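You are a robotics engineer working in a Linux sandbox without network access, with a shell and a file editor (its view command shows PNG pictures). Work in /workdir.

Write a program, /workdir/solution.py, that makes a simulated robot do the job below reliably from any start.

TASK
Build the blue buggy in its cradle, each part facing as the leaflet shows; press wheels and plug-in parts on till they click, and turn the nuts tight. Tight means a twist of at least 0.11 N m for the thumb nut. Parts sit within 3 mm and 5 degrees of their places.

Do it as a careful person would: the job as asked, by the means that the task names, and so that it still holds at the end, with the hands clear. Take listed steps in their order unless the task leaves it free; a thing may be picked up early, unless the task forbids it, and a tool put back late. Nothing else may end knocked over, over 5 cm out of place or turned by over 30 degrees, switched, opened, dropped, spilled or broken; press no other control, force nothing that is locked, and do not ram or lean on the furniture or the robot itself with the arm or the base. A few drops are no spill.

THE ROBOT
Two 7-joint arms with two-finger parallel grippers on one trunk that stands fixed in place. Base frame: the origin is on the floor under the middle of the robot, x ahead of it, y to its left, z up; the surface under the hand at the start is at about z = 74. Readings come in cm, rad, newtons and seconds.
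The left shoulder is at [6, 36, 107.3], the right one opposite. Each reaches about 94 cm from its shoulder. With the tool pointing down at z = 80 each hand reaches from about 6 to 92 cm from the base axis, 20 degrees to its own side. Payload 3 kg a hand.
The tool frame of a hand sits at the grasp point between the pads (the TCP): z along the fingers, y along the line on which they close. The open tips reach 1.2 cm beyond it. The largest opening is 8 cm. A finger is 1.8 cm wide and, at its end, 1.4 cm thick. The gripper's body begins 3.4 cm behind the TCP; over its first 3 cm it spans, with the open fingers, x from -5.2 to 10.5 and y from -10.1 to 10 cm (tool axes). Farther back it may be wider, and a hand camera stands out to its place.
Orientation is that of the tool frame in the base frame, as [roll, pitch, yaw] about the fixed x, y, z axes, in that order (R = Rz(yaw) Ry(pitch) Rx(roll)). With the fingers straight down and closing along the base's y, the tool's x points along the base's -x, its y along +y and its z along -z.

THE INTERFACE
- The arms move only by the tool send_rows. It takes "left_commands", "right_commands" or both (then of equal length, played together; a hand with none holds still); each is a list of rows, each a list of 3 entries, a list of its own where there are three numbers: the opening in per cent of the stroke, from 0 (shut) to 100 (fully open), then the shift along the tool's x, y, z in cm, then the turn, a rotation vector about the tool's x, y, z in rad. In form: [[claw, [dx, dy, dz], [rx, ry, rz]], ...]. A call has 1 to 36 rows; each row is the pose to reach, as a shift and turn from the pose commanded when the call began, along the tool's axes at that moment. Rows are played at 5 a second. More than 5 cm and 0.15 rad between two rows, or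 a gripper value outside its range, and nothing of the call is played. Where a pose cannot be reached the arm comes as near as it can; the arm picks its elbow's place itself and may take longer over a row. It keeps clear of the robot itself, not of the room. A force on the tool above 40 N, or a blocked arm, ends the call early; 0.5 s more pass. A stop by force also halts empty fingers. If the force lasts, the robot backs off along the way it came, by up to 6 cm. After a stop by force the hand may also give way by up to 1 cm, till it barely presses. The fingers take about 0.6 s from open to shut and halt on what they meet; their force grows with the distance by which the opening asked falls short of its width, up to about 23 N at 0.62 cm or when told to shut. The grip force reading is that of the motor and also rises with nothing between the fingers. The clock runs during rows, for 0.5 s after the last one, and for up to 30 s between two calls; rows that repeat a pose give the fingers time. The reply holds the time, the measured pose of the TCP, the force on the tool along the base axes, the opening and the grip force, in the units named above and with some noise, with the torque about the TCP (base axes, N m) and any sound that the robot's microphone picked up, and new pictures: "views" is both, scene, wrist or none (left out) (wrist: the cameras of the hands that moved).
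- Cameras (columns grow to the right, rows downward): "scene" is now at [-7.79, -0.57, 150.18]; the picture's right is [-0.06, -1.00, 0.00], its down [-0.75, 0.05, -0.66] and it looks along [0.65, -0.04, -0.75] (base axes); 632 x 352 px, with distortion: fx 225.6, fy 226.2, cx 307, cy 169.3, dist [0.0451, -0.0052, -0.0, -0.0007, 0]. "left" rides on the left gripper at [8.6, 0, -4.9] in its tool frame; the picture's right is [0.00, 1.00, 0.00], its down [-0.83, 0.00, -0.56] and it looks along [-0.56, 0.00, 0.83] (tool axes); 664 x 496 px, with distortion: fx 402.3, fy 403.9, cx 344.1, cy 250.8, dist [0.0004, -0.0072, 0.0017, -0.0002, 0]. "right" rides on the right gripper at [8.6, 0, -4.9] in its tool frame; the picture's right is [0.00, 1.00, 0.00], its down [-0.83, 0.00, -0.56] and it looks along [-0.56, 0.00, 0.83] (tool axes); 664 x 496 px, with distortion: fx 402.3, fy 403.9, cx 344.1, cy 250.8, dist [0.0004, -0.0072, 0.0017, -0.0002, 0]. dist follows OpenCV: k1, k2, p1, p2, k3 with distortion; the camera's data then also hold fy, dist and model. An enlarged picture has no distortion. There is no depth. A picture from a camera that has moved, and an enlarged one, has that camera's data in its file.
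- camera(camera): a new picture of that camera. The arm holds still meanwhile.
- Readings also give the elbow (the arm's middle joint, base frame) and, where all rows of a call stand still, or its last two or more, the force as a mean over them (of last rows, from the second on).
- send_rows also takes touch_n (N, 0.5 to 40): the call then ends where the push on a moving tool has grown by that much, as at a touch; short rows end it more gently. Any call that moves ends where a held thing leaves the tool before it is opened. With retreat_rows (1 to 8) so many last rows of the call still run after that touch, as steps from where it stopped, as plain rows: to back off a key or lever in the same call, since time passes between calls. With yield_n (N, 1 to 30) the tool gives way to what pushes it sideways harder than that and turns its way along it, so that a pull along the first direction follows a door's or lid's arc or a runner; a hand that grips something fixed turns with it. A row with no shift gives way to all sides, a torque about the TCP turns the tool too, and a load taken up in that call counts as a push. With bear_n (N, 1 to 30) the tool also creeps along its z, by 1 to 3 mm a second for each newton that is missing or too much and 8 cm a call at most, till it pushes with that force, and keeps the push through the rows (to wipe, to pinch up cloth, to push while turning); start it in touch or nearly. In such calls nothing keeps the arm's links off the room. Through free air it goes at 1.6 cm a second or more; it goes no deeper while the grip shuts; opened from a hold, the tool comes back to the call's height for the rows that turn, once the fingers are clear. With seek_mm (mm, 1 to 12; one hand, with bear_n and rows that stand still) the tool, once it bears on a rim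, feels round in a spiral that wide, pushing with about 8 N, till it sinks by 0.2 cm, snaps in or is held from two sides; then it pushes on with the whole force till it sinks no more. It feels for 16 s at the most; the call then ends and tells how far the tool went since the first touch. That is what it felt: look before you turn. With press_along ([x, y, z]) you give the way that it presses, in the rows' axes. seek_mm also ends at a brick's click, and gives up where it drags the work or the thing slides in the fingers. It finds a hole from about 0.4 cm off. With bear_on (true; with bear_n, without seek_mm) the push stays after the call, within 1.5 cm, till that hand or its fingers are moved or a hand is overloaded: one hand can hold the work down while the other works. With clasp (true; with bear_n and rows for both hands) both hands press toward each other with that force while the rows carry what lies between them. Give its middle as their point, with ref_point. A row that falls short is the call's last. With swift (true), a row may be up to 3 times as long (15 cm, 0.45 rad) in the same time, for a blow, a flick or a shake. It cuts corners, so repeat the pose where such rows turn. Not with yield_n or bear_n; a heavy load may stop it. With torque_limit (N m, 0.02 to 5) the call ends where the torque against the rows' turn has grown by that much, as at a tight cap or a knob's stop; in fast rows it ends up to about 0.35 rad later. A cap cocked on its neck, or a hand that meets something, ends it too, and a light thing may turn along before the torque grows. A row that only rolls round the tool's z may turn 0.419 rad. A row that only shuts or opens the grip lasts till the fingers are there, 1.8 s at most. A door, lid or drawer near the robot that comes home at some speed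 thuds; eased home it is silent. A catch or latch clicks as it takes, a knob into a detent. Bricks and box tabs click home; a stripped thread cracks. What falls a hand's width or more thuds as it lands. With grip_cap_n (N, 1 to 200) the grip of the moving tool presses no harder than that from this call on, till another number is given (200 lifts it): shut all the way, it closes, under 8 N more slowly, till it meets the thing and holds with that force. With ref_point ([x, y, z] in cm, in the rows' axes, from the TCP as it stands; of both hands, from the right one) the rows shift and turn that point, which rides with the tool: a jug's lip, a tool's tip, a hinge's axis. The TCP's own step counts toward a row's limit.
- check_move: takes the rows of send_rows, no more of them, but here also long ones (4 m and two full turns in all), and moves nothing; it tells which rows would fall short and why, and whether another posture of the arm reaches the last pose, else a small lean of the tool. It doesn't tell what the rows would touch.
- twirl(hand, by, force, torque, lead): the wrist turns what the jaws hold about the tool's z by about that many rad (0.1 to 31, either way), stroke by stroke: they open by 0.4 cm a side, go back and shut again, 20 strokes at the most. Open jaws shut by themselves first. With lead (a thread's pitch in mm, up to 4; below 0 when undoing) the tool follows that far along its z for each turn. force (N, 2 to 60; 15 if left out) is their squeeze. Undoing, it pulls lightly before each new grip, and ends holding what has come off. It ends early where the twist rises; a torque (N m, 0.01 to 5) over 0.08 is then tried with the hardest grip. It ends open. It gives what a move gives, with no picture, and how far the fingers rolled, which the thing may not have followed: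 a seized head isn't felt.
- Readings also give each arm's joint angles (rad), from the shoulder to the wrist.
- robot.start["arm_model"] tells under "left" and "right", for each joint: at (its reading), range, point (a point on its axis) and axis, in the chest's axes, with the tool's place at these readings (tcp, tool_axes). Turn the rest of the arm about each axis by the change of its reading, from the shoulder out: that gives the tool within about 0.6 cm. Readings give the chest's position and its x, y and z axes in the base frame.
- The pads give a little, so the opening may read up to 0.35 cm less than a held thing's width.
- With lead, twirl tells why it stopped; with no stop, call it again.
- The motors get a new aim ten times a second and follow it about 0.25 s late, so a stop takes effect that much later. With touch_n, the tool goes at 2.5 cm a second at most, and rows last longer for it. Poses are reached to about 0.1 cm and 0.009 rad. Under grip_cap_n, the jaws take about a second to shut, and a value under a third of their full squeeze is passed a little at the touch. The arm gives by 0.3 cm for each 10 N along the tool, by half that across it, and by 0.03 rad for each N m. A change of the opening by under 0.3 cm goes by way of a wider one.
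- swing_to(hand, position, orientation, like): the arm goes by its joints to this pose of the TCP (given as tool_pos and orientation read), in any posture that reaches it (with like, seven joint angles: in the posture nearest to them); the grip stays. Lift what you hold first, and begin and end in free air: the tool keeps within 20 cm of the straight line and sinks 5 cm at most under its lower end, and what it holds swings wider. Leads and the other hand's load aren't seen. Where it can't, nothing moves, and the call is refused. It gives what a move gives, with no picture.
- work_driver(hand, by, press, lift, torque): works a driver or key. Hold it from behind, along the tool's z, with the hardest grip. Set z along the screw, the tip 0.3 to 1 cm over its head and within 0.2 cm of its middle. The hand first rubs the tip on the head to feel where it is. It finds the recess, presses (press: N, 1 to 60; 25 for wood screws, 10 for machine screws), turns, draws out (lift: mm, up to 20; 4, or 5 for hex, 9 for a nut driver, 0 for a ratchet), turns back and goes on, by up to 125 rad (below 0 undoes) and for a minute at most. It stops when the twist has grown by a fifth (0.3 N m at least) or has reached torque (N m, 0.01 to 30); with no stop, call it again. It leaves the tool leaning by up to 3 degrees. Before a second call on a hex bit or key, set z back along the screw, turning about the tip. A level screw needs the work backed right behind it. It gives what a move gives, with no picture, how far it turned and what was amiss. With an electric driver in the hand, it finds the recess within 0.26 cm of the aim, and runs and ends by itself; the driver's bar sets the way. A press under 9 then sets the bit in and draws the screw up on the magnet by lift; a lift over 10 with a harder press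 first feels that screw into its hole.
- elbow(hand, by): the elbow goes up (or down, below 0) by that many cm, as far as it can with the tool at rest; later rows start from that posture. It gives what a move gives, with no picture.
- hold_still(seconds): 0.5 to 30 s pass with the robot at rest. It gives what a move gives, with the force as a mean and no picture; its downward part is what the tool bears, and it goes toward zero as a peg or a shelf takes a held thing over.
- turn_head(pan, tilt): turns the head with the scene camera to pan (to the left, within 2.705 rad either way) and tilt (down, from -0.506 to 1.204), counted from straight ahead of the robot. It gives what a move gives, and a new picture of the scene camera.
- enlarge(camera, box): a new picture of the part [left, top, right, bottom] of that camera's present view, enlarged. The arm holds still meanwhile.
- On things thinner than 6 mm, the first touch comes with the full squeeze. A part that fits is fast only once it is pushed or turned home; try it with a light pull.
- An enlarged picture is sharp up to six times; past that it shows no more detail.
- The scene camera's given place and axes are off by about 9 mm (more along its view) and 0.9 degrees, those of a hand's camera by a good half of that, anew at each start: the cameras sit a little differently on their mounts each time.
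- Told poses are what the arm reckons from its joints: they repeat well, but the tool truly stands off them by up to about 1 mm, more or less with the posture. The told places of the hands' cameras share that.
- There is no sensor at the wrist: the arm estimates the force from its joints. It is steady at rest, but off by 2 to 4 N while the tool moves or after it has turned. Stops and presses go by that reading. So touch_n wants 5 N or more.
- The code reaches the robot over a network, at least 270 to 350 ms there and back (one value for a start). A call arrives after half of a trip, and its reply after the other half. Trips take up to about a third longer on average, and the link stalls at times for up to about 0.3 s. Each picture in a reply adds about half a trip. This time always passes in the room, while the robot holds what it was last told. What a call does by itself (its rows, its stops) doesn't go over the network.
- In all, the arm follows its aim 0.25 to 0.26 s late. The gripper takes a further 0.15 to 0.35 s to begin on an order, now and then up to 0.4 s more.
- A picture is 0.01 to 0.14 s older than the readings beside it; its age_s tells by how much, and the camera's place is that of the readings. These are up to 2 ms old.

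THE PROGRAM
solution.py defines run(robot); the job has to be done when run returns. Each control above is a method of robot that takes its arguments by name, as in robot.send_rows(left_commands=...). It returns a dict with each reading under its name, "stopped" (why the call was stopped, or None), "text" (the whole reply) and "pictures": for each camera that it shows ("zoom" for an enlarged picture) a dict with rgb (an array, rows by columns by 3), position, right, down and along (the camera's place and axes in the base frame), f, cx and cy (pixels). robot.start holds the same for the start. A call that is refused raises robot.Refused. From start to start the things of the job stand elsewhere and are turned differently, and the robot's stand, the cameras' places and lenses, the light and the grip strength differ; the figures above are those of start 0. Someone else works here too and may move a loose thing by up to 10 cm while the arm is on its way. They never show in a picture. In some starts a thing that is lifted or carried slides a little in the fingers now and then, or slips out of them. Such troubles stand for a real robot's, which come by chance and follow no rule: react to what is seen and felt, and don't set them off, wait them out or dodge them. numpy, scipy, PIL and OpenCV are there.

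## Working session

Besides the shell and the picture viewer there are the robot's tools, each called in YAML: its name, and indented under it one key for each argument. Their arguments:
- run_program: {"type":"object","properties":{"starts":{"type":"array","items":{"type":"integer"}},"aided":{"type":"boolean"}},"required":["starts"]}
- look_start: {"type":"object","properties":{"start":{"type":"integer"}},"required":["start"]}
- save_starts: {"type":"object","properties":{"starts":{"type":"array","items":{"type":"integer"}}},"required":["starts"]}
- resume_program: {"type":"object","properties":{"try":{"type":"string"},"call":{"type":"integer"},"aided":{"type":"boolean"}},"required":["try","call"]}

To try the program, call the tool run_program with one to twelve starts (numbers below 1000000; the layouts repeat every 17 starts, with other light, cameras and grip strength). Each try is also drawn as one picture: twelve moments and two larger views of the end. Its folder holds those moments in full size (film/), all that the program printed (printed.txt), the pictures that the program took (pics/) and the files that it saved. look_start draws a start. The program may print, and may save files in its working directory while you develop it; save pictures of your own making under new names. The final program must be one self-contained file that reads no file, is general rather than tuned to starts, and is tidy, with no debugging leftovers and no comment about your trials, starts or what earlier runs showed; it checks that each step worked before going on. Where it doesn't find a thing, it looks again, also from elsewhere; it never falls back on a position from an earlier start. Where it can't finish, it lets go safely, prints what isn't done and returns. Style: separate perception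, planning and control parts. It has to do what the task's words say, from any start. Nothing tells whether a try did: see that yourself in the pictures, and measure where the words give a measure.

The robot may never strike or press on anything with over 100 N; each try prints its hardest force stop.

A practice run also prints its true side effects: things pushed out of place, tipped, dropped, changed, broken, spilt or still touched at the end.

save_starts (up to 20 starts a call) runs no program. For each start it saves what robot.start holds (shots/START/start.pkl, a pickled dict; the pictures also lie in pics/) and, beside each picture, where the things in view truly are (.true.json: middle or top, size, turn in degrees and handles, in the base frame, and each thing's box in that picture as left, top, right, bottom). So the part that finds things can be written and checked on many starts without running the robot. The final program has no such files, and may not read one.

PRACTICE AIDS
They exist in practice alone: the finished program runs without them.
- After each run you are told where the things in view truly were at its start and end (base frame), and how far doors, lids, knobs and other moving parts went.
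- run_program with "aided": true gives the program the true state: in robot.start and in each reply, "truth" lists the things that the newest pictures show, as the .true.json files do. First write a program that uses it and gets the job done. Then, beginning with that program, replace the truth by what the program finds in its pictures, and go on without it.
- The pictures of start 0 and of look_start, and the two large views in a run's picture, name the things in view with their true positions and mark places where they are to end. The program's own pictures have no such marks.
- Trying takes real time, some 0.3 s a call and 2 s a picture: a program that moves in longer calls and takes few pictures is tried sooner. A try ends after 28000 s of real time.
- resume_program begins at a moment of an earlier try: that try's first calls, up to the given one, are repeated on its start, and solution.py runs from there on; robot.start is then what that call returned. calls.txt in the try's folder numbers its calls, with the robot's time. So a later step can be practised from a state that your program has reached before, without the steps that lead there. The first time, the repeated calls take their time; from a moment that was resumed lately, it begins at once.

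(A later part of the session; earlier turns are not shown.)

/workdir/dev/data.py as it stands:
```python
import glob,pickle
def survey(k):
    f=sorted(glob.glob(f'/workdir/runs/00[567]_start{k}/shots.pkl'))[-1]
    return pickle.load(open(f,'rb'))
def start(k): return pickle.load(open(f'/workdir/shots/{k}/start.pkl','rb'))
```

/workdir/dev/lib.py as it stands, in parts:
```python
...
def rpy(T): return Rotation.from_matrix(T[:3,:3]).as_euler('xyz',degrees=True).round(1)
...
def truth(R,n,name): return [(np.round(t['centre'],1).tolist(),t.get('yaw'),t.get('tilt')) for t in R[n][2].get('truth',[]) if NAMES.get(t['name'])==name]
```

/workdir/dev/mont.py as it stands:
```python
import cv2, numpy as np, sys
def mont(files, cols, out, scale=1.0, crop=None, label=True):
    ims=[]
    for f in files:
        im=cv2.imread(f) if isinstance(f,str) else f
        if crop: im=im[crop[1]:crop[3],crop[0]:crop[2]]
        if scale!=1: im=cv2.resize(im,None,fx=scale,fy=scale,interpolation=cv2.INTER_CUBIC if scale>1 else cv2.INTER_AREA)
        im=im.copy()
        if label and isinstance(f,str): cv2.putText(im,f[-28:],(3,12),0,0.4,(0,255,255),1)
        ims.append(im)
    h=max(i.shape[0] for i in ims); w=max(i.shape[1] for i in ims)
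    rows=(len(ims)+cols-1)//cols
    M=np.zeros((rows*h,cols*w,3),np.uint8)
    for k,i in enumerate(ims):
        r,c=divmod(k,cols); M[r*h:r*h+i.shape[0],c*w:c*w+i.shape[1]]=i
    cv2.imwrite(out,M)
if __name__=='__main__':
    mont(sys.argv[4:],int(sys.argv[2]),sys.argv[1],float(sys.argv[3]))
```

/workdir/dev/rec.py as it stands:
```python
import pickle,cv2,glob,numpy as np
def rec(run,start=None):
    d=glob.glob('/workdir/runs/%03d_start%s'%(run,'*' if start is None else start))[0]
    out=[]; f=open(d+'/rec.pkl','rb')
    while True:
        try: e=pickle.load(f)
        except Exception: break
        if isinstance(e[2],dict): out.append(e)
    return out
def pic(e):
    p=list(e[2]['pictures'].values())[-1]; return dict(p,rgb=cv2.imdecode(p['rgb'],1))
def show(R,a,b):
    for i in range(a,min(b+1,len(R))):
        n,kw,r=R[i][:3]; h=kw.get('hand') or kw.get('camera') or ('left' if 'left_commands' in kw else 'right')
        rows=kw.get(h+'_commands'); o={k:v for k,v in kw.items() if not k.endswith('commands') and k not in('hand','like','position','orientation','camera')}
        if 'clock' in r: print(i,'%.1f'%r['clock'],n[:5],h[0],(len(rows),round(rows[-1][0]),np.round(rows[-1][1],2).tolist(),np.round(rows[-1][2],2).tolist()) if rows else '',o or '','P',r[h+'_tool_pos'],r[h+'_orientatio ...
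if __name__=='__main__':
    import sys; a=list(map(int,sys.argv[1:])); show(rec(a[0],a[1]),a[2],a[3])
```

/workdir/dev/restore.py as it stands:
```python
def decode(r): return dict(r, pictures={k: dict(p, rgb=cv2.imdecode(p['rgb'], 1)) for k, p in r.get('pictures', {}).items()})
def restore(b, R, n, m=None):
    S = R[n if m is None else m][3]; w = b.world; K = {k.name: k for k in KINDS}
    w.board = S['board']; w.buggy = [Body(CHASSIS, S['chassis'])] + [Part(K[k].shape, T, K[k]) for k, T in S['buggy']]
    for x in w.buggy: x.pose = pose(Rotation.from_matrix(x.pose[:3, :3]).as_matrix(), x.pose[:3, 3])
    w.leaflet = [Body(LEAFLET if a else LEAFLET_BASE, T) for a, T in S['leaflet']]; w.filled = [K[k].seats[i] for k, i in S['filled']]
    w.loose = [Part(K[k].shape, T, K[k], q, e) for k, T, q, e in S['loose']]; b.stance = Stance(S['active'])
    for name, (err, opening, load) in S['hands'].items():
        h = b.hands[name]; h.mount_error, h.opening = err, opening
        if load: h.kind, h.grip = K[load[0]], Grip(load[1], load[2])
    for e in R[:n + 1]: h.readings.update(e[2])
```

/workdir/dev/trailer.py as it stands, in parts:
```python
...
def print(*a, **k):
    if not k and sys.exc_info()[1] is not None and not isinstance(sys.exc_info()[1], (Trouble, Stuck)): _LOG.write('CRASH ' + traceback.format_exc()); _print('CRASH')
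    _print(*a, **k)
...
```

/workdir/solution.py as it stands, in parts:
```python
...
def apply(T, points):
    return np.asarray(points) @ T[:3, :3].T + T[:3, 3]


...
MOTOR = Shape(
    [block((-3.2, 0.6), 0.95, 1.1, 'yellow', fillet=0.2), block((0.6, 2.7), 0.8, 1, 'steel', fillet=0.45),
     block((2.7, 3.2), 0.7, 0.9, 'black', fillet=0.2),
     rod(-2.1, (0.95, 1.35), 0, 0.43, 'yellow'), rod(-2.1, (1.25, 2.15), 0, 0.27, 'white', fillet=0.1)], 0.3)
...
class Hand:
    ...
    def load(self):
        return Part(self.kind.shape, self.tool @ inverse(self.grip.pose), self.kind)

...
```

run_program:
  starts: [307,308,309,310,311,314,315,316,319,322]

```text
start 307: the program ran to its end; ended at 1131 s after 416 calls; force stops 0; side effects: none; picture: runs/044_start307/film.png
truly, at the start (base frame, cm): drive motor middle [36.6, 19.4, 76.9], turned 5.0 degrees; drive motor middle [36.6, -7.4, 76.9], turned 175.0 degrees; buggy battery middle [29.6, 29.9, 77.4], turned -105.0 degrees; deck spacer middle [54.5, 17.1, 77.7], turned 63.0 degrees; deck spacer middle [41.1, 14.4, 77.7], turned 11.0 degrees; deck spacer middle [62.6, 38.9, 75.9], turned -91.0 degrees; deck spacer middle [57.7, 30.0, 77.7], turned -70.0 degrees; upper deck middle [50.0, -9.0, 77.4], turned -90.0 degrees; drive wheel middle [50.6, 24.2, 76.5], turned 2.0 degrees; drive wheel middle [35.1, -21.0, 76.5], turned 98.0 degrees; thumb nut middle [58.6, 44.4, 74.6], turned -143.0 degrees; thumb nut middle [57.8, 16.6, 76.4], turned 165.0 degrees; thumb nut middle [38.7, 28.3, 76.4], turned -128.0 degrees; thumb nut middle [54.3, 38.7, 76.4], turned 165.0 degrees; computer board middle [25.0, -12.9, 76.1], turned 20.0 degrees; driver board middle [35.7, -31.5, 75.1],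 turned 159.0 degrees
truly, at the end (base frame, cm): deck spacer middle [48.7, 2.3, 80.3], turned 106.0 degrees; upper deck middle [43.0, 6.0, 82.2], turned -91.0 degrees; drive wheel middle [40.3, 11.7, 79.5], turned 178.0 degrees; drive wheel middle [40.1, 0.5, 79.5], turned 179.0 degrees; thumb nut middle [37.1, 2.5, 83.2], turned 113.0 degrees; thumb nut middle [48.8, 9.5, 83.2], turned 114.0 degrees; thumb nut middle [37.2, 9.7, 83.2], turned 176.0 degrees; thumb nut middle [48.7, 2.3, 83.2], turned 86.0 degrees; computer board middle [44.0, 6.0, 84.1], turned -90.0 degrees; driver board middle [43.6, 6.0, 85.7], turned -90.0 degrees; range finder middle [37.1, 6.1, 84.0], turned -90.0 degrees; light bar middle [43.0, 1.8, 83.4], turned 89.0 degrees; light bar middle [43.0, 10.2, 83.4], turned 89.0 degrees
The buggy is built.

start 308: the program ran to its end; ended at 1690 s after 638 calls; force stops 0; side effects: none; picture: runs/044_start308/film.png
truly, at the start (base frame, cm): drive motor middle [36.6, 19.4, 76.9], turned 5.0 degrees; drive motor middle [36.6, -7.3, 76.9], turned 175.0 degrees; buggy battery middle [65.3, 35.1, 75.6], turned 116.0 degrees; deck spacer middle [52.4, 33.8, 77.7], turned -56.0 degrees; deck spacer middle [38.2, 23.3, 77.7], turned -70.0 degrees; deck spacer middle [53.1, 13.4, 77.7], turned 69.0 degrees; deck spacer middle [39.0, 26.5, 77.7], turned 101.0 degrees; upper deck middle [50.0, -9.0, 77.4], turned -90.0 degrees; drive wheel middle [30.7, 12.7, 76.5], turned 106.0 degrees; drive wheel middle [30.7, 0.8, 76.5], turned -144.0 degrees; thumb nut middle [32.5, 25.6, 76.4], turned -137.0 degrees; thumb nut middle [35.9, 42.5, 74.6], turned 141.0 degrees; thumb nut middle [56.0, 43.9, 74.6], turned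 -43.0 degrees; thumb nut middle [24.9, 30.3, 74.6], turned -66.0 degrees; computer board middle [50.4, -19.8, 76.8], turned 16.0 degrees; driver board middle [55.1, -29.7, 75.6], turned -174.0 degrees
truly, at the end (base frame, cm): drive motor middle [42.2, 10.1, 79.5], turned 81.0 degrees; deck spacer middle [37.1, 9.6, 80.3], turned -37.0 degrees; deck spacer middle [48.7, 9.7, 80.3], turned -5.0 degrees; deck spacer middle [37.2, 2.4, 80.3], turned 142.0 degrees; upper deck middle [43.0, 6.1, 82.2], turned -90.0 degrees; drive wheel middle [40.1, 11.6, 79.5], turned 0.0 degrees; drive wheel middle [40.1, 0.4, 79.5], turned 0.0 degrees; thumb nut middle [48.7, 2.5, 83.2], turned 158.0 degrees; thumb nut middle [37.1, 2.4, 83.2], turned -20.0 degrees; thumb nut middle [48.7, 9.7, 83.2], turned -125.0 degrees; thumb nut middle [37.1, 9.6, 83.2], turned 84.0 degrees; computer board middle [44.0, 6.1, 84.1], turned -89.0 degrees; driver board middle [43.6, 6.1, 85.7], turned -90.0 degrees; range finder middle [37.0, 6.0, 84.0], turned -89.0 degrees; light bar middle [42.9, 10.3, 83.4], turned -90.0 degrees; light bar middle [43.0, 1.9, 83.4], turned 90.0 degrees
The buggy is built.

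start 309: the program ran to its end; ended at 1219 s after 462 calls; force stops 0; side effects: none; picture: runs/044_start309/film.png
truly, at the start (base frame, cm): drive motor middle [36.6, 9.4, 76.9], turned 5.0 degrees; drive motor middle [36.6, -17.4, 76.9], turned 175.0 degrees; buggy battery middle [56.0, 16.5, 77.4], turned -141.0 degrees; deck spacer middle [27.3, 17.9, 75.9], turned -33.0 degrees; deck spacer middle [62.3, 20.9, 75.9], turned -125.0 degrees; deck spacer middle [54.8, 32.0, 75.9], turned 144.0 degrees; deck spacer middle [58.4, -9.7, 77.7], turned -28.0 degrees; upper deck middle [38.3, -37.1, 77.4], turned -178.0 degrees; drive wheel middle [40.3, 31.1, 75.6], turned 70.0 degrees; drive wheel middle [48.7, -15.9, 76.5], turned -123.0 degrees; thumb nut middle [48.3, 16.5, 76.4], turned -29.0 degrees; thumb nut middle [32.5, 31.8, 74.6], turned 74.0 degrees; thumb nut middle [47.5, 20.8, 76.4], turned -164.0 degrees; thumb nut middle [65.7, 25.1, 74.6], turned -150.0 degrees; computer board middle [43.7, -23.7, 76.8], turned -82.0 degrees; driver board middle [62.5, -33.5, 75.1], turned -174.0 degrees
truly, at the end (base frame, cm): drive motor middle [42.5, 0.4, 79.5], turned 80.0 degrees; drive motor middle [42.3, -7.9, 79.5], turned 96.0 degrees; deck spacer middle [37.4, 0.0, 80.3], turned -126.0 degrees; deck spacer middle [48.7, -7.6, 80.3], turned 101.0 degrees; deck spacer middle [49.0, -0.4, 80.3], turned -71.0 degrees; upper deck middle [43.1, -3.8, 82.2], turned -92.0 degrees; drive wheel middle [40.5, 1.9, 79.5], turned -2.0 degrees; drive wheel middle [40.1, -9.3, 79.5], turned -2.0 degrees; thumb nut middle [37.4, 0.0, 83.2], turned -69.0 degrees; thumb nut middle [37.1, -7.2, 83.2], turned -13.0 degrees; thumb nut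 middle [49.0, -0.4, 83.2], turned 130.0 degrees; thumb nut middle [48.7, -7.6, 83.2], turned 128.0 degrees; computer board middle [44.1, -3.8, 84.1], turned -92.0 degrees; driver board middle [43.7, -3.8, 85.7], turned -92.0 degrees; range finder middle [37.1, -3.6, 84.0], turned -92.0 degrees; light bar middle [42.9, -8.0, 83.4], turned 88.0 degrees
The buggy is built.

start 310: the program ran to its end; ended at 1260 s after 464 calls; force stops 0; side effects: none; picture: runs/044_start310/film.png
truly, at the start (base frame, cm): drive motor middle [36.6, 14.4, 76.9], turned 5.0 degrees; drive motor middle [36.6, -12.3, 76.9], turned 175.0 degrees; buggy battery middle [65.5, 32.6, 75.6], turned 99.0 degrees; deck spacer middle [44.2, 19.3, 77.7], turned 180.0 degrees; deck spacer middle [56.9, 9.1, 77.7], turned 113.0 degrees; deck spacer middle [51.9, 1.0, 77.7], turned 10.0 degrees; deck spacer middle [39.4, 38.1, 75.9], turned 117.0 degrees; upper deck middle [50.0, -14.0, 77.4], turned -90.0 degrees; drive wheel middle [52.0, 41.4, 74.7], turned -126.0 degrees; drive wheel middle [28.1, -27.7, 76.5], turned 160.0 degrees; thumb nut middle [28.7, 33.8, 76.4], turned -4.0 degrees; thumb nut middle [51.1, 32.7, 76.4], turned 48.0 degrees; thumb nut middle [28.3, 30.2, 76.4], turned -18.0 degrees; thumb nut middle [60.9, 39.5, 74.6], turned 161.0 degrees; computer board middle [48.4, -33.9, 76.5], turned 29.0 degrees; driver board middle [31.5, -5.9, 76.9], turned 70.0 degrees
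truly, at the end (base frame, cm): drive motor middle [42.4, 5.2, 79.5], turned 81.0 degrees; deck spacer middle [48.7, -2.6, 80.3], turned 158.0 degrees; deck spacer middle [48.8, 4.5, 80.3], turned 65.0 degrees; deck spacer middle [37.2, 4.8, 80.3], turned 85.0 degrees; upper deck middle [42.9, 1.1, 82.2], turned -91.0 degrees; drive wheel middle [40.0, -4.5, 79.5], turned 178.0 degrees; drive wheel middle [40.3, 6.7, 79.5], turned 179.0 degrees; thumb nut middle [37.2, 4.8, 83.2], turned -140.0 degrees; thumb nut middle [48.7, -2.6, 83.2], turned -44.0 degrees; thumb nut middle [37.1, -2.4, 83.2], turned -65.0 degrees; thumb nut middle [48.8, 4.6, 83.2], turned 85.0 degrees; computer board middle [43.9, 1.0, 84.1], turned -91.0 degrees; driver board middle [43.5, 1.1, 85.7], turned -91.0 degrees; range finder middle [37.0, 1.2, 84.0], turned -91.0 degrees; light bar middle [43.0, 5.3, 83.4], turned 88.0 degrees; light bar middle [42.8, -3.1, 83.4], turned -91.0 degrees
Setback: the motor does not lie as it did.
The buggy is built.

start 311: the program ran to its end; ended at 1268 s after 484 calls; force stops 0; side effects: none; picture: runs/044_start311/film.png
truly, at the start (base frame, cm): drive motor middle [36.6, 19.4, 76.9], turned 5.0 degrees; drive motor middle [36.6, -7.3, 76.9], turned 175.0 degrees; buggy battery middle [47.2, 17.6, 77.4], turned 25.0 degrees; deck spacer middle [31.6, 6.0, 77.7], turned 165.0 degrees; deck spacer middle [48.6, 25.7, 77.7], turned 148.0 degrees; deck spacer middle [50.4, 38.7, 77.7], turned 82.0 degrees; deck spacer middle [56.8, 13.6, 77.7], turned 6.0 degrees; upper deck middle [51.2, -7.4, 77.4], turned 94.0 degrees; drive wheel middle [33.2, 42.2, 75.3], turned -179.0 degrees; drive wheel middle [29.2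, -23.7, 76.5], turned -174.0 degrees; thumb nut middle [29.3, 29.6, 76.4], turned -1.0 degrees; thumb nut middle [41.1, 34.4, 76.4], turned 160.0 degrees; thumb nut middle [47.1, 46.8, 74.6], turned 148.0 degrees; thumb nut middle [26.4, 11.7, 74.6], turned 157.0 degrees; computer board middle [42.6, -23.2, 76.8], turned 10.0 degrees; driver board middle [56.3, 7.5, 76.9], turned 130.0 degrees
truly, at the end (base frame, cm): upper deck middle [42.9, 6.0, 82.2], turned -91.0 degrees; drive wheel middle [40.1, 0.5, 79.5], turned -1.0 degrees; drive wheel middle [40.3, 11.7, 79.5], turned 179.0 degrees; thumb nut middle [37.2, 9.7, 83.2], turned -18.0 degrees; thumb nut middle [37.1, 2.5, 83.2], turned 127.0 degrees; thumb nut middle [48.8, 9.5, 83.2], turned 51.0 degrees; thumb nut middle [48.7, 2.3, 83.2], turned 160.0 degrees; computer board middle [43.9, 6.0, 84.1], turned -91.0 degrees; driver board middle [43.5, 6.0, 85.7], turned -91.0 degrees; range finder middle [37.0, 6.1, 84.0], turned -91.0 degrees; light bar middle [43.0, 10.2, 83.4], turned 89.0 degrees; light bar middle [42.9, 1.8, 83.4], turned 89.0 degrees
Setback: the strip does not lie as it did.
The buggy is built.

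start 314: the program ran to its end; ended at 1336 s after 496 calls; force stops 0; side effects: none; picture: runs/044_start314/film.png
truly, at the start (base frame, cm): drive motor middle [41.6, 9.4, 76.9], turned 5.0 degrees; drive motor middle [41.6, -17.3, 76.9], turned 175.0 degrees; buggy battery middle [37.2, -12.3, 77.4], turned 93.0 degrees; deck spacer middle [32.2, 29.0, 75.9], turned -49.0 degrees; deck spacer middle [50.0, 27.9, 77.7], turned 26.0 degrees; deck spacer middle [69.1, 24.1, 75.9], turned 127.0 degrees; deck spacer middle [57.3, 12.2, 77.7], turned 107.0 degrees; upper deck middle [55.0, -19.0, 77.4], turned -90.0 degrees; drive wheel middle [39.2, 32.1, 75.3], turned 122.0 degrees; drive wheel middle [35.2, -1.7, 76.5], turned 147.0 degrees; thumb nut middle [52.5, 33.3, 74.6], turned -31.0 degrees; thumb nut middle [62.2, -1.2, 76.4], turned -174.0 degrees; thumb nut middle [31.6, 6.7, 74.9], turned 90.0 degrees; thumb nut middle [31.5, 14.8, 74.9], turned -96.0 degrees; computer board middle [40.9, -24.5, 76.8], turned 125.0 degrees; driver board middle [41.7, -42.5, 75.1], turned 45.0 degrees
truly, at the end (base frame, cm): drive motor middle [47.4, -8.0, 79.5], turned 98.0 degrees; deck spacer middle [42.3, -7.5, 80.3], turned 172.0 degrees; deck spacer middle [53.8, -7.6, 80.3], turned 87.0 degrees; deck spacer middle [42.3, -0.3, 80.3], turned 118.0 degrees; upper deck middle [48.1, -3.9, 82.2], turned -90.0 degrees; drive wheel middle [45.4, 1.7, 79.5], turned 179.0 degrees; drive wheel middle [45.2, -9.5, 79.5], turned 180.0 degrees; thumb nut middle [42.3, -0.3, 83.2], turned -64.0 degrees; thumb nut middle [53.8, -7.6, 83.2], turned 12.0 degrees; thumb nut middle [42.2, -7.5, 83.2], turned -119.0 degrees; thumb nut middle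 [53.9, -0.4, 83.2], turned -78.0 degrees; computer board middle [49.1, -3.9, 84.1], turned -91.0 degrees; driver board middle [48.7, -3.9, 85.7], turned -91.0 degrees; range finder middle [42.2, -3.9, 84.0], turned -91.0 degrees; light bar middle [48.1, -8.1, 83.4], turned 90.0 degrees; light bar middle [48.1, 0.3, 83.4], turned -90.0 degrees
Setback: the computer slipped in the fingers.
The buggy is built.

start 315: the program ran to its end; ended at 1477 s after 535 calls; force stops 0; side effects: none; picture: runs/044_start315/film.png
truly, at the start (base frame, cm): drive motor middle [51.6, 24.3, 76.9], turned 5.0 degrees; drive motor middle [51.6, -2.4, 76.9], turned 175.0 degrees; buggy battery middle [59.8, 37.1, 77.4], turned -50.0 degrees; deck spacer middle [48.8, 15.6, 77.7], turned 148.0 degrees; deck spacer middle [62.3, 47.0, 74.6], turned 180.0 degrees; deck spacer middle [49.5, 28.0, 77.7], turned 111.0 degrees; deck spacer middle [64.8, 29.0, 77.7], turned -42.0 degrees; upper deck middle [64.8, -9.3, 77.4], turned -26.0 degrees; drive wheel middle [57.0, 48.4, 74.7], turned -83.0 degrees; drive wheel middle [45.4, -13.2, 76.5], turned -148.0 degrees; thumb nut middle [80.2, 35.9, 74.6], turned 131.0 degrees; thumb nut middle [49.2, 33.2, 76.4], turned -145.0 degrees; thumb nut middle [65.9, 44.4, 76.4], turned -109.0 degrees; thumb nut middle [69.0, 8.5, 76.4], turned 34.0 degrees; computer board middle [58.0, -28.0, 75.0], turned 152.0 degrees; driver board middle [44.2, 2.0, 76.9], turned -27.0 degrees
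truly, at the end (base frame, cm): drive motor middle [57.5, 15.2, 79.5], turned 80.0 degrees; drive motor middle [57.2, 7.0, 79.5], turned 96.0 degrees; buggy battery middle [58.0, 11.1, 80.0], turned -92.0 degrees; deck spacer middle [52.3, 14.8, 80.3], turned -39.0 degrees; deck spacer middle [52.0, 7.7, 80.3], turned 155.0 degrees; deck spacer middle [63.9, 14.5, 80.3], turned 133.0 degrees; deck spacer middle [63.7, 7.3, 80.3], turned -61.0 degrees; upper deck middle [58.0, 11.1, 82.2], turned -92.0 degrees; drive wheel middle [55.4, 16.8, 79.5], turned -2.0 degrees; drive wheel middle [55.1, 5.6, 79.5], turned 178.0 degrees; thumb nut middle [52.3, 14.9, 83.2], turned -69.0 degrees; thumb nut middle [63.7, 7.3, 83.2], turned 158.0 degrees; thumb nut middle [63.9, 14.5, 83.2], turned -169.0 degrees; thumb nut middle [52.1, 7.7, 83.2], turned 40.0 degrees; computer board middle [59.0, 11.1, 84.1], turned -92.0 degrees; driver board middle [58.6, 11.1, 85.7], turned -92.0 degrees
Setback: the motor does not lie as it did.
The buggy is built.

start 316: the program ran to its end; ended at 1318 s after 496 calls; force stops 0; side effects: none; picture: runs/044_start316/film.png
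truly, at the start (base frame, cm): drive motor middle [46.6, 24.4, 76.9], turned 5.0 degrees; drive motor middle [46.6, -2.4, 76.9], turned 175.0 degrees; buggy battery middle [58.1, 49.4, 75.2], turned 114.0 degrees; deck spacer middle [36.4, 19.4, 75.9], turned -169.0 degrees; deck spacer middle [36.1, 30.9, 74.6], turned 95.0 degrees; deck spacer middle [46.1, 37.4, 77.7], turned -14.0 degrees; deck spacer middle [56.4, 32.1, 77.7], turned -161.0 degrees; upper deck middle [64.8, -10.7, 77.4], turned 177.0 degrees; drive wheel middle [61.3, 25.1, 76.5], turned 94.0 degrees; drive wheel middle [36.8, 4.3, 75.5], turned 162.0 degrees; thumb nut middle [65.6, 15.6, 76.4], turned 48.0 degrees; thumb nut middle [48.6, 42.2, 76.4], turned 113.0 degrees; thumb nut middle [64.4, 48.6, 74.6], turned -111.0 degrees; thumb nut middle [39.7, 38.9, 76.4], turned -152.0 degrees; computer board middle [66.3, 6.2, 76.8], turned 103.0 degrees; driver board middle [59.4, -26.3, 75.1], turned -49.0 degrees
truly, at the end (base frame, cm): drive motor middle [52.6, 15.3, 79.5], turned 80.0 degrees; drive motor middle [52.3, 7.1, 79.5], turned 97.0 degrees; buggy battery middle [53.1, 11.2, 80.0], turned -91.0 degrees; deck spacer middle [58.9, 7.5, 80.3], turned 170.0 degrees; deck spacer middle [47.3, 7.8, 80.3], turned -23.0 degrees; deck spacer middle [47.4, 15.0, 80.3], turned -51.0 degrees; deck spacer middle [59.0, 14.7, 80.3], turned -144.0 degrees; upper deck middle [53.2, 11.3, 82.2], turned -91.0 degrees; drive wheel middle [50.5, 16.9, 79.5], turned -2.0 degrees; drive wheel middle [50.2, 5.7, 79.5], turned 179.0 degrees; thumb nut middle [47.2, 7.7, 83.2], turned 93.0 degrees; thumb nut middle [58.8, 7.5, 83.2], turned 40.0 degrees; thumb nut middle [59.0, 14.7, 83.2],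 turned 168.0 degrees; thumb nut middle [47.4, 14.9, 83.2], turned 117.0 degrees; computer board middle [54.2, 11.2, 84.1], turned -91.0 degrees; driver board middle [53.8, 11.2, 85.7], turned -92.0 degrees
Setback: the driver does not lie as it did.
Setback: the left hand fell 0.9 cm short (stopped in row 9 (left hand): the force on the tool changed by as much as was asked; the commanded pose now lies on the row's line, as far along as the tool got).
The buggy is built.

start 319: the program ran to its end; ended at 1303 s after 501 calls; force stops 0; side effects: none; picture: runs/044_start319/film.png
truly, at the start (base frame, cm): drive motor middle [36.6, 4.4, 76.9], turned 5.0 degrees; drive motor middle [36.6, -22.3, 76.9], turned 175.0 degrees; buggy battery middle [36.5, 27.8, 76.8], turned 1.0 degrees; deck spacer middle [54.5, 22.8, 77.7], turned 77.0 degrees; deck spacer middle [39.7, 9.6, 77.7], turned 162.0 degrees; deck spacer middle [39.4, 16.0, 77.7], turned 12.0 degrees; deck spacer middle [54.0, -13.5, 77.7], turned 167.0 degrees; upper deck middle [42.5, -33.8, 77.4], turned 149.0 degrees; drive wheel middle [59.8, 23.5, 76.5], turned 87.0 degrees; drive wheel middle [28.2, -35.6, 76.5], turned -2.0 degrees; thumb nut middle [45.6, 28.2, 74.6], turned 64.0 degrees; thumb nut middle [26.1, 18.9, 74.6], turned -95.0 degrees; thumb nut middle [26.2, 5.8, 74.6], turned 160.0 degrees; thumb nut middle [26.1, -5.7, 74.6], turned -92.0 degrees; computer board middle [42.0, -47.2, 75.0], turned -90.0 degrees; driver board middle [60.1, -36.9, 76.9], turned -128.0 degrees
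truly, at the end (base frame, cm): drive motor middle [42.3, -4.9, 79.5], turned 81.0 degrees; drive motor middle [42.2, -13.1, 79.5], turned 98.0 degrees; buggy battery middle [42.9, -9.0, 80.0], turned -90.0 degrees; deck spacer middle [48.7, -5.5, 80.3], turned 18.0 degrees; deck spacer middle [48.7, -12.7, 80.3], turned 159.0 degrees; deck spacer middle [37.1, -12.6, 80.3], turned 71.0 degrees; deck spacer middle [37.1, -5.4, 80.3], turned -175.0 degrees; upper deck middle [42.9, -9.1, 82.2], turned -90.0 degrees; drive wheel middle [40.2, -3.4, 79.5], turned 0.0 degrees; drive wheel middle [40.1, -14.6, 79.5], turned 180.0 degrees; thumb nut middle [37.2, -5.4, 83.2], turned 29.0 degrees; thumb nut middle [37.1, -12.6, 83.2], turned -65.0 degrees; thumb nut middle [48.7, -12.7, 83.2], turned 147.0 degrees; thumb nut middle [48.8, -5.5, 83.2], turned 155.0 degrees; computer board middle [43.9, -9.1, 84.1], turned -91.0 degrees; driver board middle [43.5, -9.1, 85.7], turned -90.0 degrees
Setback: the spacer slipped in the fingers.
Setback: the deck does not lie as it did.
Setback: the sensor slipped in the fingers.
The buggy is built.

start 322: the program ran to its end; ended at 1384 s after 506 calls; force stops 0; side effects: none; picture: runs/044_start322/film.png
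truly, at the start (base frame, cm): drive motor middle [41.6, 19.4, 76.9], turned 5.0 degrees; drive motor middle [41.6, -7.4, 76.9], turned 175.0 degrees; buggy battery middle [34.2, 5.5, 77.4], turned -49.0 degrees; deck spacer middle [34.1, 28.9, 77.7], turned 140.0 degrees; deck spacer middle [45.7, 33.9, 77.7], turned -90.0 degrees; deck spacer middle [31.2, 36.8, 74.6], turned -134.0 degrees; deck spacer middle [32.0, 20.4, 75.9], turned -10.0 degrees; upper deck middle [55.0, -9.0, 77.4], turned -90.0 degrees; drive wheel middle [36.8, 44.1, 74.7], turned 40.0 degrees; drive wheel middle [31.5, -16.2, 75.5], turned -66.0 degrees; thumb nut middle [69.1, 36.5, 74.6], turned -20.0 degrees; thumb nut middle [55.7, 15.5, 76.4], turned 52.0 degrees; thumb nut middle [69.5, 41.3, 74.6], turned 126.0 degrees; thumb nut middle [61.9, 43.6, 74.6], turned -41.0 degrees; computer board middle [51.5, -29.3, 75.9], turned -83.0 degrees; driver board middle [59.1, 9.0, 76.9], turned -177.0 degrees
truly, at the end (base frame, cm): drive motor middle [47.4, 10.2, 79.5], turned 81.0 degrees; deck spacer middle [53.9, 9.5, 80.3], turned -70.0 degrees; deck spacer middle [42.3, 9.7, 80.3], turned -69.0 degrees; deck spacer middle [53.7, 2.3, 80.3], turned -7.0 degrees; upper deck middle [48.0, 6.0, 82.2], turned -91.0 degrees; drive wheel middle [45.3, 11.7, 79.5], turned 178.0 degrees; drive wheel middle [45.1, 0.5, 79.5], turned 179.0 degrees; thumb nut middle [42.1, 2.6, 83.2], turned -114.0 degrees; thumb nut middle [42.3, 9.8, 83.2], turned -35.0 degrees; thumb nut middle [53.7, 2.3, 83.2], turned 37.0 degrees; thumb nut middle [53.9, 9.5, 83.2], turned -165.0 degrees; computer board middle [49.0, 6.0, 84.1], turned -92.0 degrees; driver board middle [48.6, 6.0, 85.7], turned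 -91.0 degrees; range finder middle [42.0, 6.2, 84.0], turned -91.0 degrees; light bar middle [47.9, 1.8, 83.4], turned 89.0 degrees; light bar middle [48.0, 10.2, 83.4], turned 89.0 degrees
Setback: the nut does not lie as it did.
Setback: the strip does not lie as it did.
The buggy is built.
```

```bash
cd /workdir; cp solution.py dev/final_044.py; cat > /tmp/a.py <<'E'
exec(open('/workdir/dev/lib.py').read())
import json
for k in (0,1,5,9):
    c,err,b,l,P=pickle.load(open(f'/workdir/dev/stock{k}.pkl','rb'))
    print(k,[(apply(T,MOTOR.middle).round(1),rpy(T)) for n,T in P if n=='motor'])
f=sorted(glob.glob('/workdir/shots/0/pics/*scene*.true.json'))[0]
for t in json.load(open(f))[:3] if isinstance(json.load(open(f)),list) else list(json.load(open(f)).items())[:3]: print(str(t)[:900])
R=rec(43,215)
last=None
for n,r in enumerate(R[:400]):
    if isinstance(r[2],dict):
        t=truth(R,n,'motor')
        if len(t)==2 and t!=last: print(n,t); last=t
    if n>70: break
E
python /tmp/a.py
```

```text
0 [(array([51.6, 14.4, 76.9]), array([ 0.1, -0.1,  0.3])), (array([ 51.6, -12.4,  76.9]), array([180. ,  -0. ,  -0.2]))]
1 [(array([36.5, 19.3, 76.9]), array([ 0. , -0. ,  0.7])), (array([36.6, -7.5, 76.9]), array([-180. ,   -0. ,   -0.5]))]
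5 [(array([36.7, 19.4, 76.9]), array([ 0.1, -0.1, -0. ])), (array([36.6, -7.4, 77. ]), array([180. ,  -0. ,  -0.2]))]
9 [(array([51.5, 24.4, 76.9]), array([ 0. , -0. ,  0.1])), (array([51.6, -2.4, 76.9]), array([180. ,  -0.1,   0.2]))]
('time_s', 0.0)
('things', [{'name': 'drive motor', 'centre': [51.6, 14.4, 76.9], 'size': [2.2, 6.4, 3.1], 'yaw': 5.0, 'tilt': 90, 'foot_top_z': [75.8, 78.0], 'box': [254, 173, 263, 188]}, {'name': 'drive motor', 'centre': [51.6, -12.3, 76.9], 'size': [2.2, 6.4, 3.1], 'yaw': 175.0, 'tilt': 90, 'foot_top_z': [75.8, 78.0], 'box': [319, 171, 327, 186]}, {'name': 'buggy battery', 'centre': [45.0, 6.1, 77.4], 'size': [2.4, 9.2, 3.3], 'yaw': 163.0, 'tilt': 0, 'foot_top_z': [75.8, 79.1], 'box': [266, 186, 291, 199]}, {'name': 'deck spacer', 'centre': [62.5, 34.9, 77.7], 'size': [1.2, 1.2, 3.8], 'yaw': 143.0, 'tilt': 0, 'foot_top_z': [75.8, 79.6], 'box': [209, 157, 215, 165]}, {'name': 'deck spacer', 'centre': [68.9, -6.2, 77.7], 'size': [1.2, 1.2, 3.8], 'yaw': 107.0, 'tilt': 0, 'foot_top_z': [75.8, 79.6]}, {'name': 'deck spacer', 'centre': [41.5, 28.0, 75.9], 'size': [1.2, 1.2, 3.8], 'yaw': 170.0, 'tilt': 0, '
0 [([36.6, 14.4, 76.9], 5.0, 90), ([36.6, -12.3, 76.9], 175.0, 90)]
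43 [([36.6, 14.4, 76.9], 5.0, 90), ([36.6, -12.3, 76.9], 176.0, 90)]
44 [([36.6, 14.4, 76.9], 5.0, 90), ([36.6, -12.3, 76.9], 175.0, 90)]
50 [([36.6, 14.4, 76.9], 5.0, 90), ([36.6, -12.3, 76.9], 178.0, 90)]
51 [([36.6, 14.4, 76.9], 5.0, 90), ([36.6, -12.3, 85.5], 162.0, 90)]
52 [([36.6, 14.4, 76.9], 5.0, 90), ([42.2, -3.1, 87.3], 37.0, 90)]
53 [([36.6, 14.4, 76.9], 5.0, 90), ([42.2, -3.1, 87.3], 20.0, 90)]
54 [([36.6, 14.4, 76.9], 5.0, 90), ([42.2, -3.2, 81.7], -13.0, 90)]
55 [([36.6, 14.4, 76.9], 5.0, 90), ([42.2, -3.2, 81.7], -6.0, 90)]
56 [([36.6, 14.4, 76.9], 5.0, 90), ([42.2, -3.2, 79.5], -174.0, 90)]
57 [([36.6, 14.4, 76.9], 5.0, 90), ([42.2, -3.2, 79.5], 175.0, 90)]
68 [([36.6, 14.4, 76.9], 63.0, 90), ([42.2, -3.2, 79.5], 175.0, 90)]
69 [([36.6, 14.3, 85.5], 102.0, 90), ([42.2, -3.2, 79.5], 175.0, 90)]
70 [([42.2, 5.1, 87.2], 109.0, 91), ([42.2, -3.2, 79.5], 175.0, 90)]
71 [([42.2, 5.1, 87.3], 110.0, 91), ([42.2, -3.2, 79.5], 175.0, 90)]
```

```bash
cd /workdir; ls runs/044_start307/pics | tail -4; cat dev/mont.py; python - <<'E'
import glob,cv2,numpy as np
ims=[]
for d in sorted(glob.glob('/workdir/runs/044_*')):
    f=sorted(glob.glob(d+'/pics/*.png'),key=lambda s:int(s.split('/')[-1].split('_')[0]))[-1]
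    im=cv2.imread(f)[::-1,::-1]; im=(255*(im/255.)**0.7).astype(np.uint8); im=cv2.resize(im,(498,372)); cv2.putText(im,d[-3:],(5,25),0,0.8,(0,255,255),2); ims.append(im)
ims+=[ims[0]*0]*2
cv2.imwrite('/workdir/dev/v.png',np.vstack([np.hstack(ims[i:i+4]) for i in (0,4,8)]))
E
```

```text
463_left.json
463_left.png
467_left.json
467_left.png
import cv2, numpy as np, sys
def mont(files, cols, out, scale=1.0, crop=None, label=True):
    ims=[]
    for f in files:
        im=cv2.imread(f) if isinstance(f,str) else f
        if crop: im=im[crop[1]:crop[3],crop[0]:crop[2]]
        if scale!=1: im=cv2.resize(im,None,fx=scale,fy=scale,interpolation=cv2.INTER_CUBIC if scale>1 else cv2.INTER_AREA)
        im=im.copy()
        if label and isinstance(f,str): cv2.putText(im,f[-28:],(3,12),0,0.4,(0,255,255),1)
        ims.append(im)
    h=max(i.shape[0] for i in ims); w=max(i.shape[1] for i in ims)
    rows=(len(ims)+cols-1)//cols
    M=np.zeros((rows*h,cols*w,3),np.uint8)
    for k,i in enumerate(ims):
        r,c=divmod(k,cols); M[r*h:r*h+i.shape[0],c*w:c*w+i.shape[1]]=i
    cv2.imwrite(out,M)
if __name__=='__main__':
    mont(sys.argv[4:],int(sys.argv[2]),sys.argv[1],float(sys.argv[3]))
```

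View /workdir/dev/v.png

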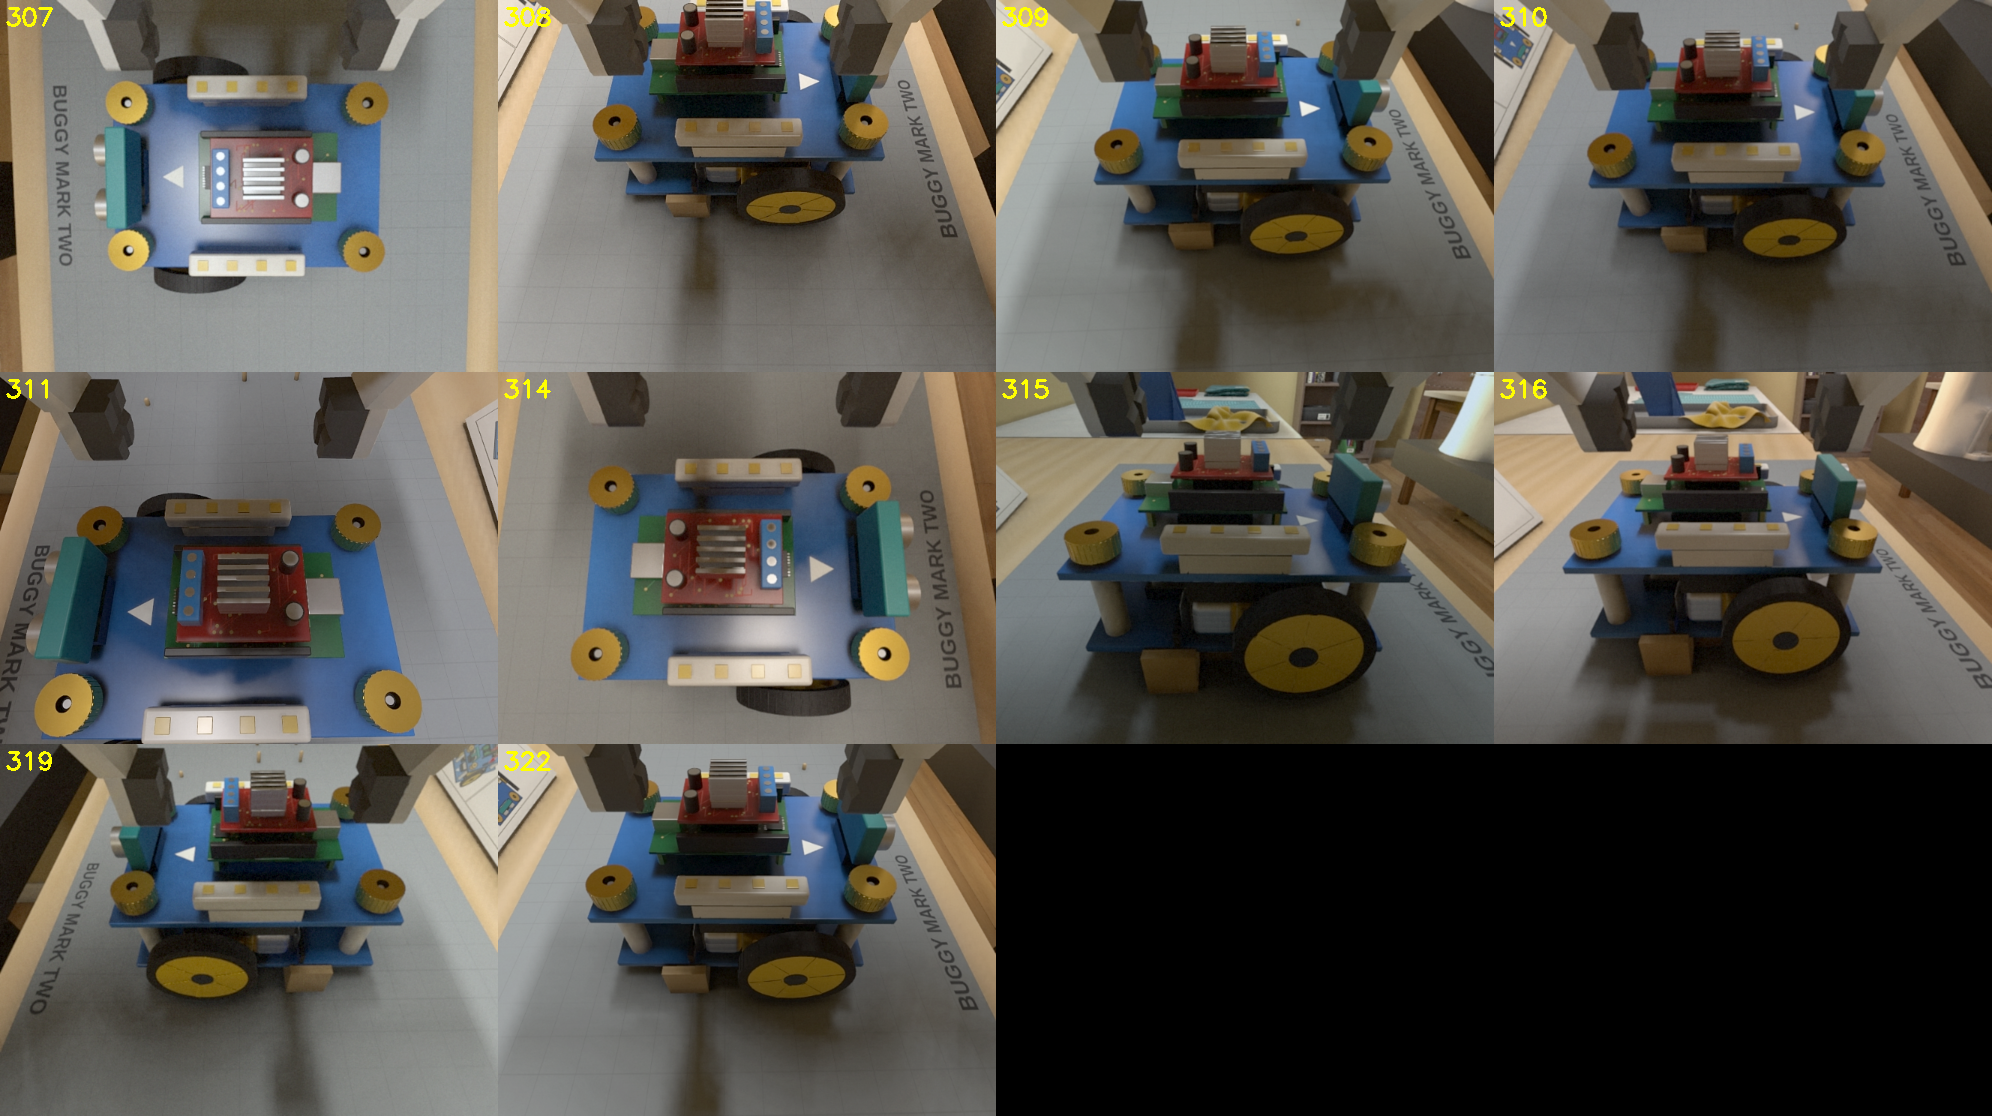

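View /workdir/dev/leaflet.png

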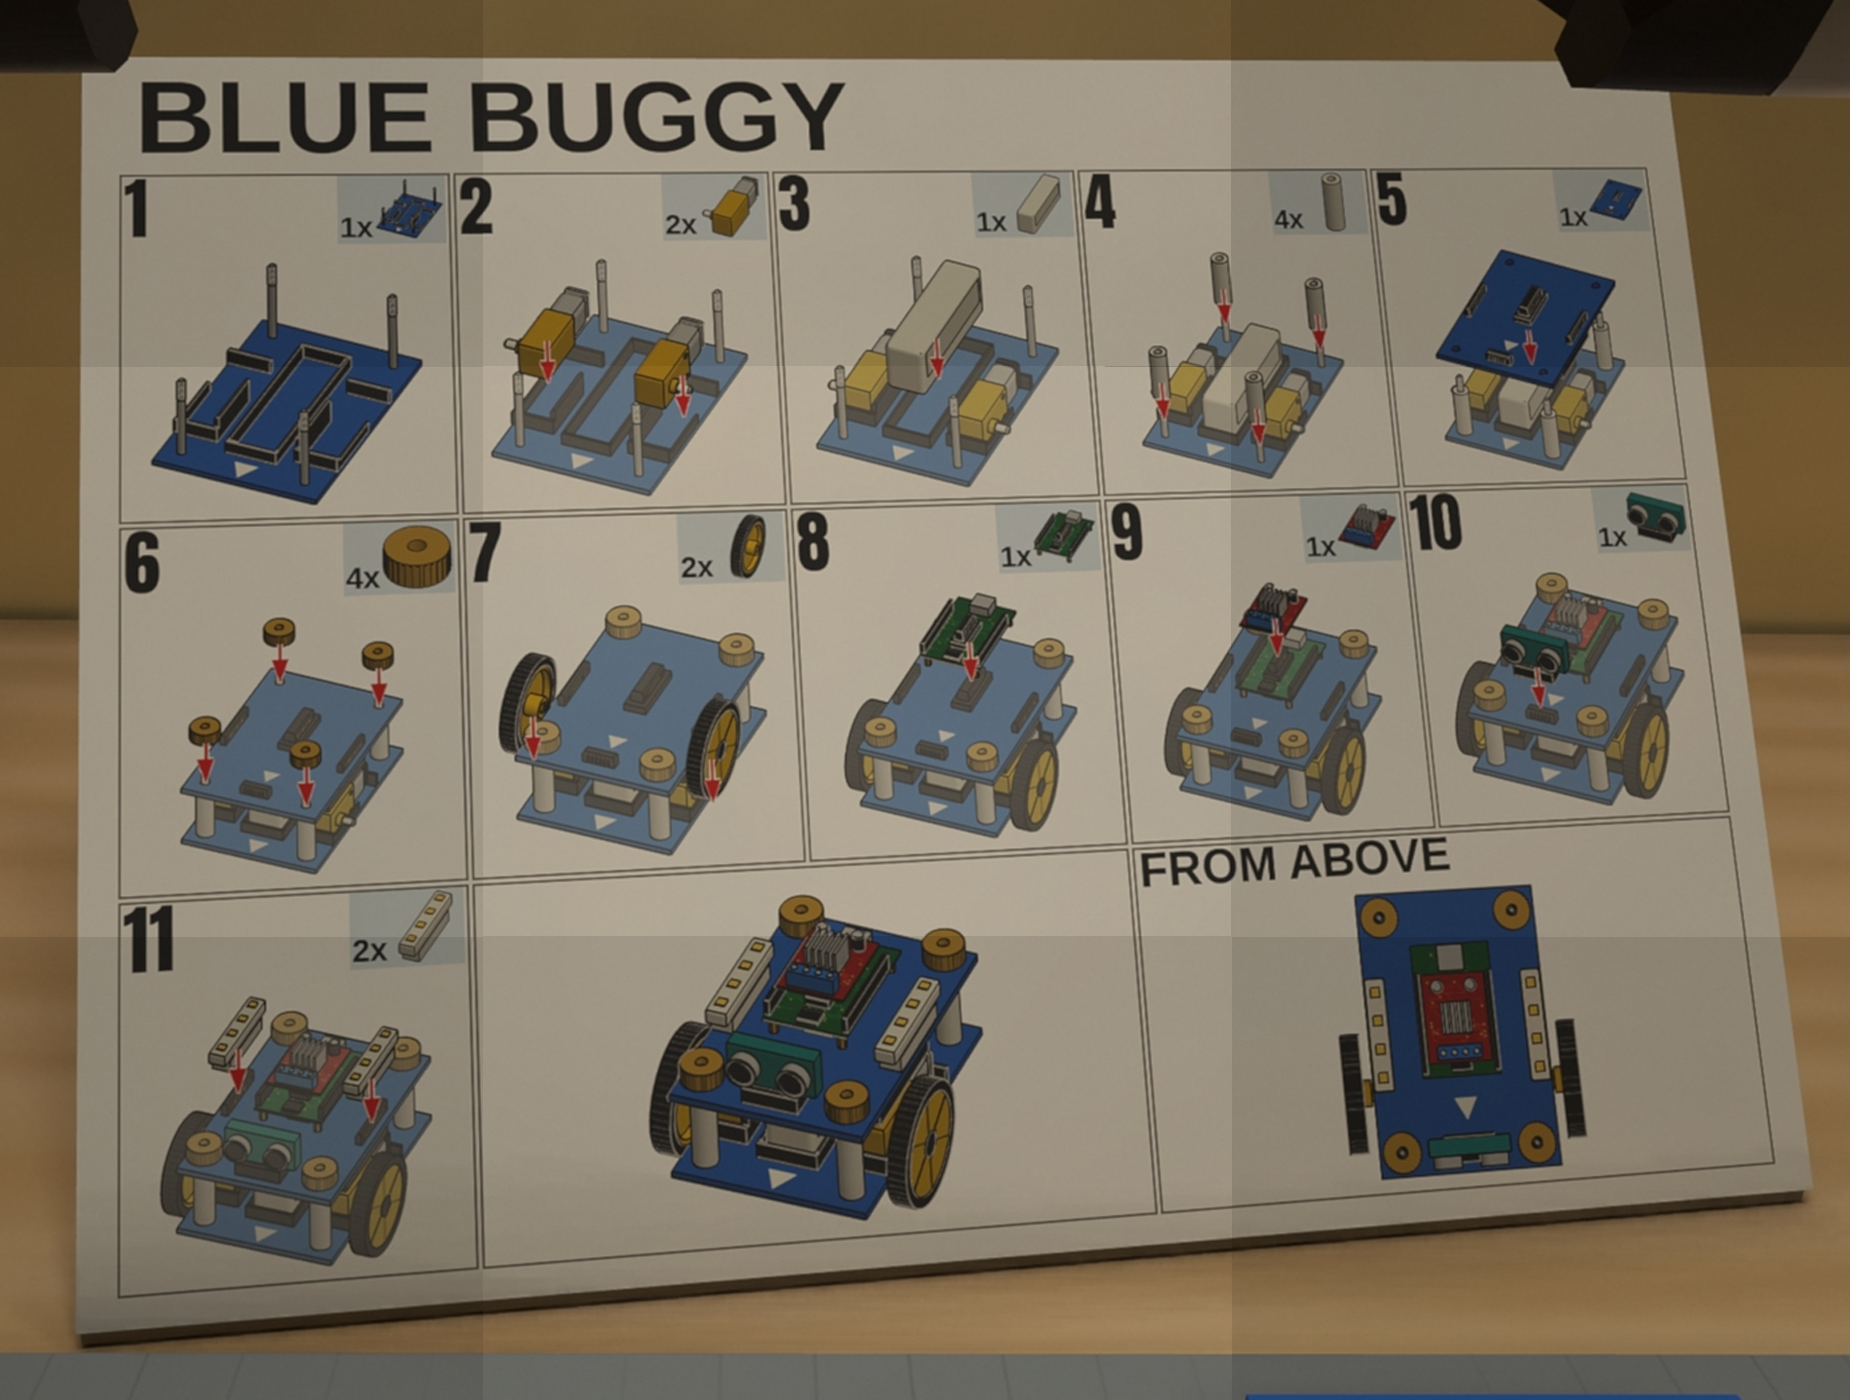

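```bash
cd /workdir; sed -n '200,206p' runs/044_start307/calls.txt | cut -c1-300; ls runs/044_start307; for d in runs/044_*; do echo $d $(grep -o "snap\|pop\|thud\|crack" $d/calls.txt | sort | uniq -c | tr '\n' ' '); done; cat dev/data.py | head -20
```

```text
200 462.8 s send_rows
201 463.1 s camera
202 465.2 s send_rows
203 466.4 s send_rows
204 467.6 s send_rows
205 478.0 s send_rows
206 488.6 s send_rows
calls.txt
film
film.png
pics
printed.txt
solution.py
runs/044_start307
runs/044_start308
runs/044_start309
runs/044_start310
runs/044_start311
runs/044_start314
runs/044_start315
runs/044_start316
runs/044_start319
runs/044_start322
import glob,pickle
def survey(k):
    f=sorted(glob.glob(f'/workdir/runs/00[567]_start{k}/shots.pkl'))[-1]
    return pickle.load(open(f,'rb'))
def start(k): return pickle.load(open(f'/workdir/shots/{k}/start.pkl','rb'))
```

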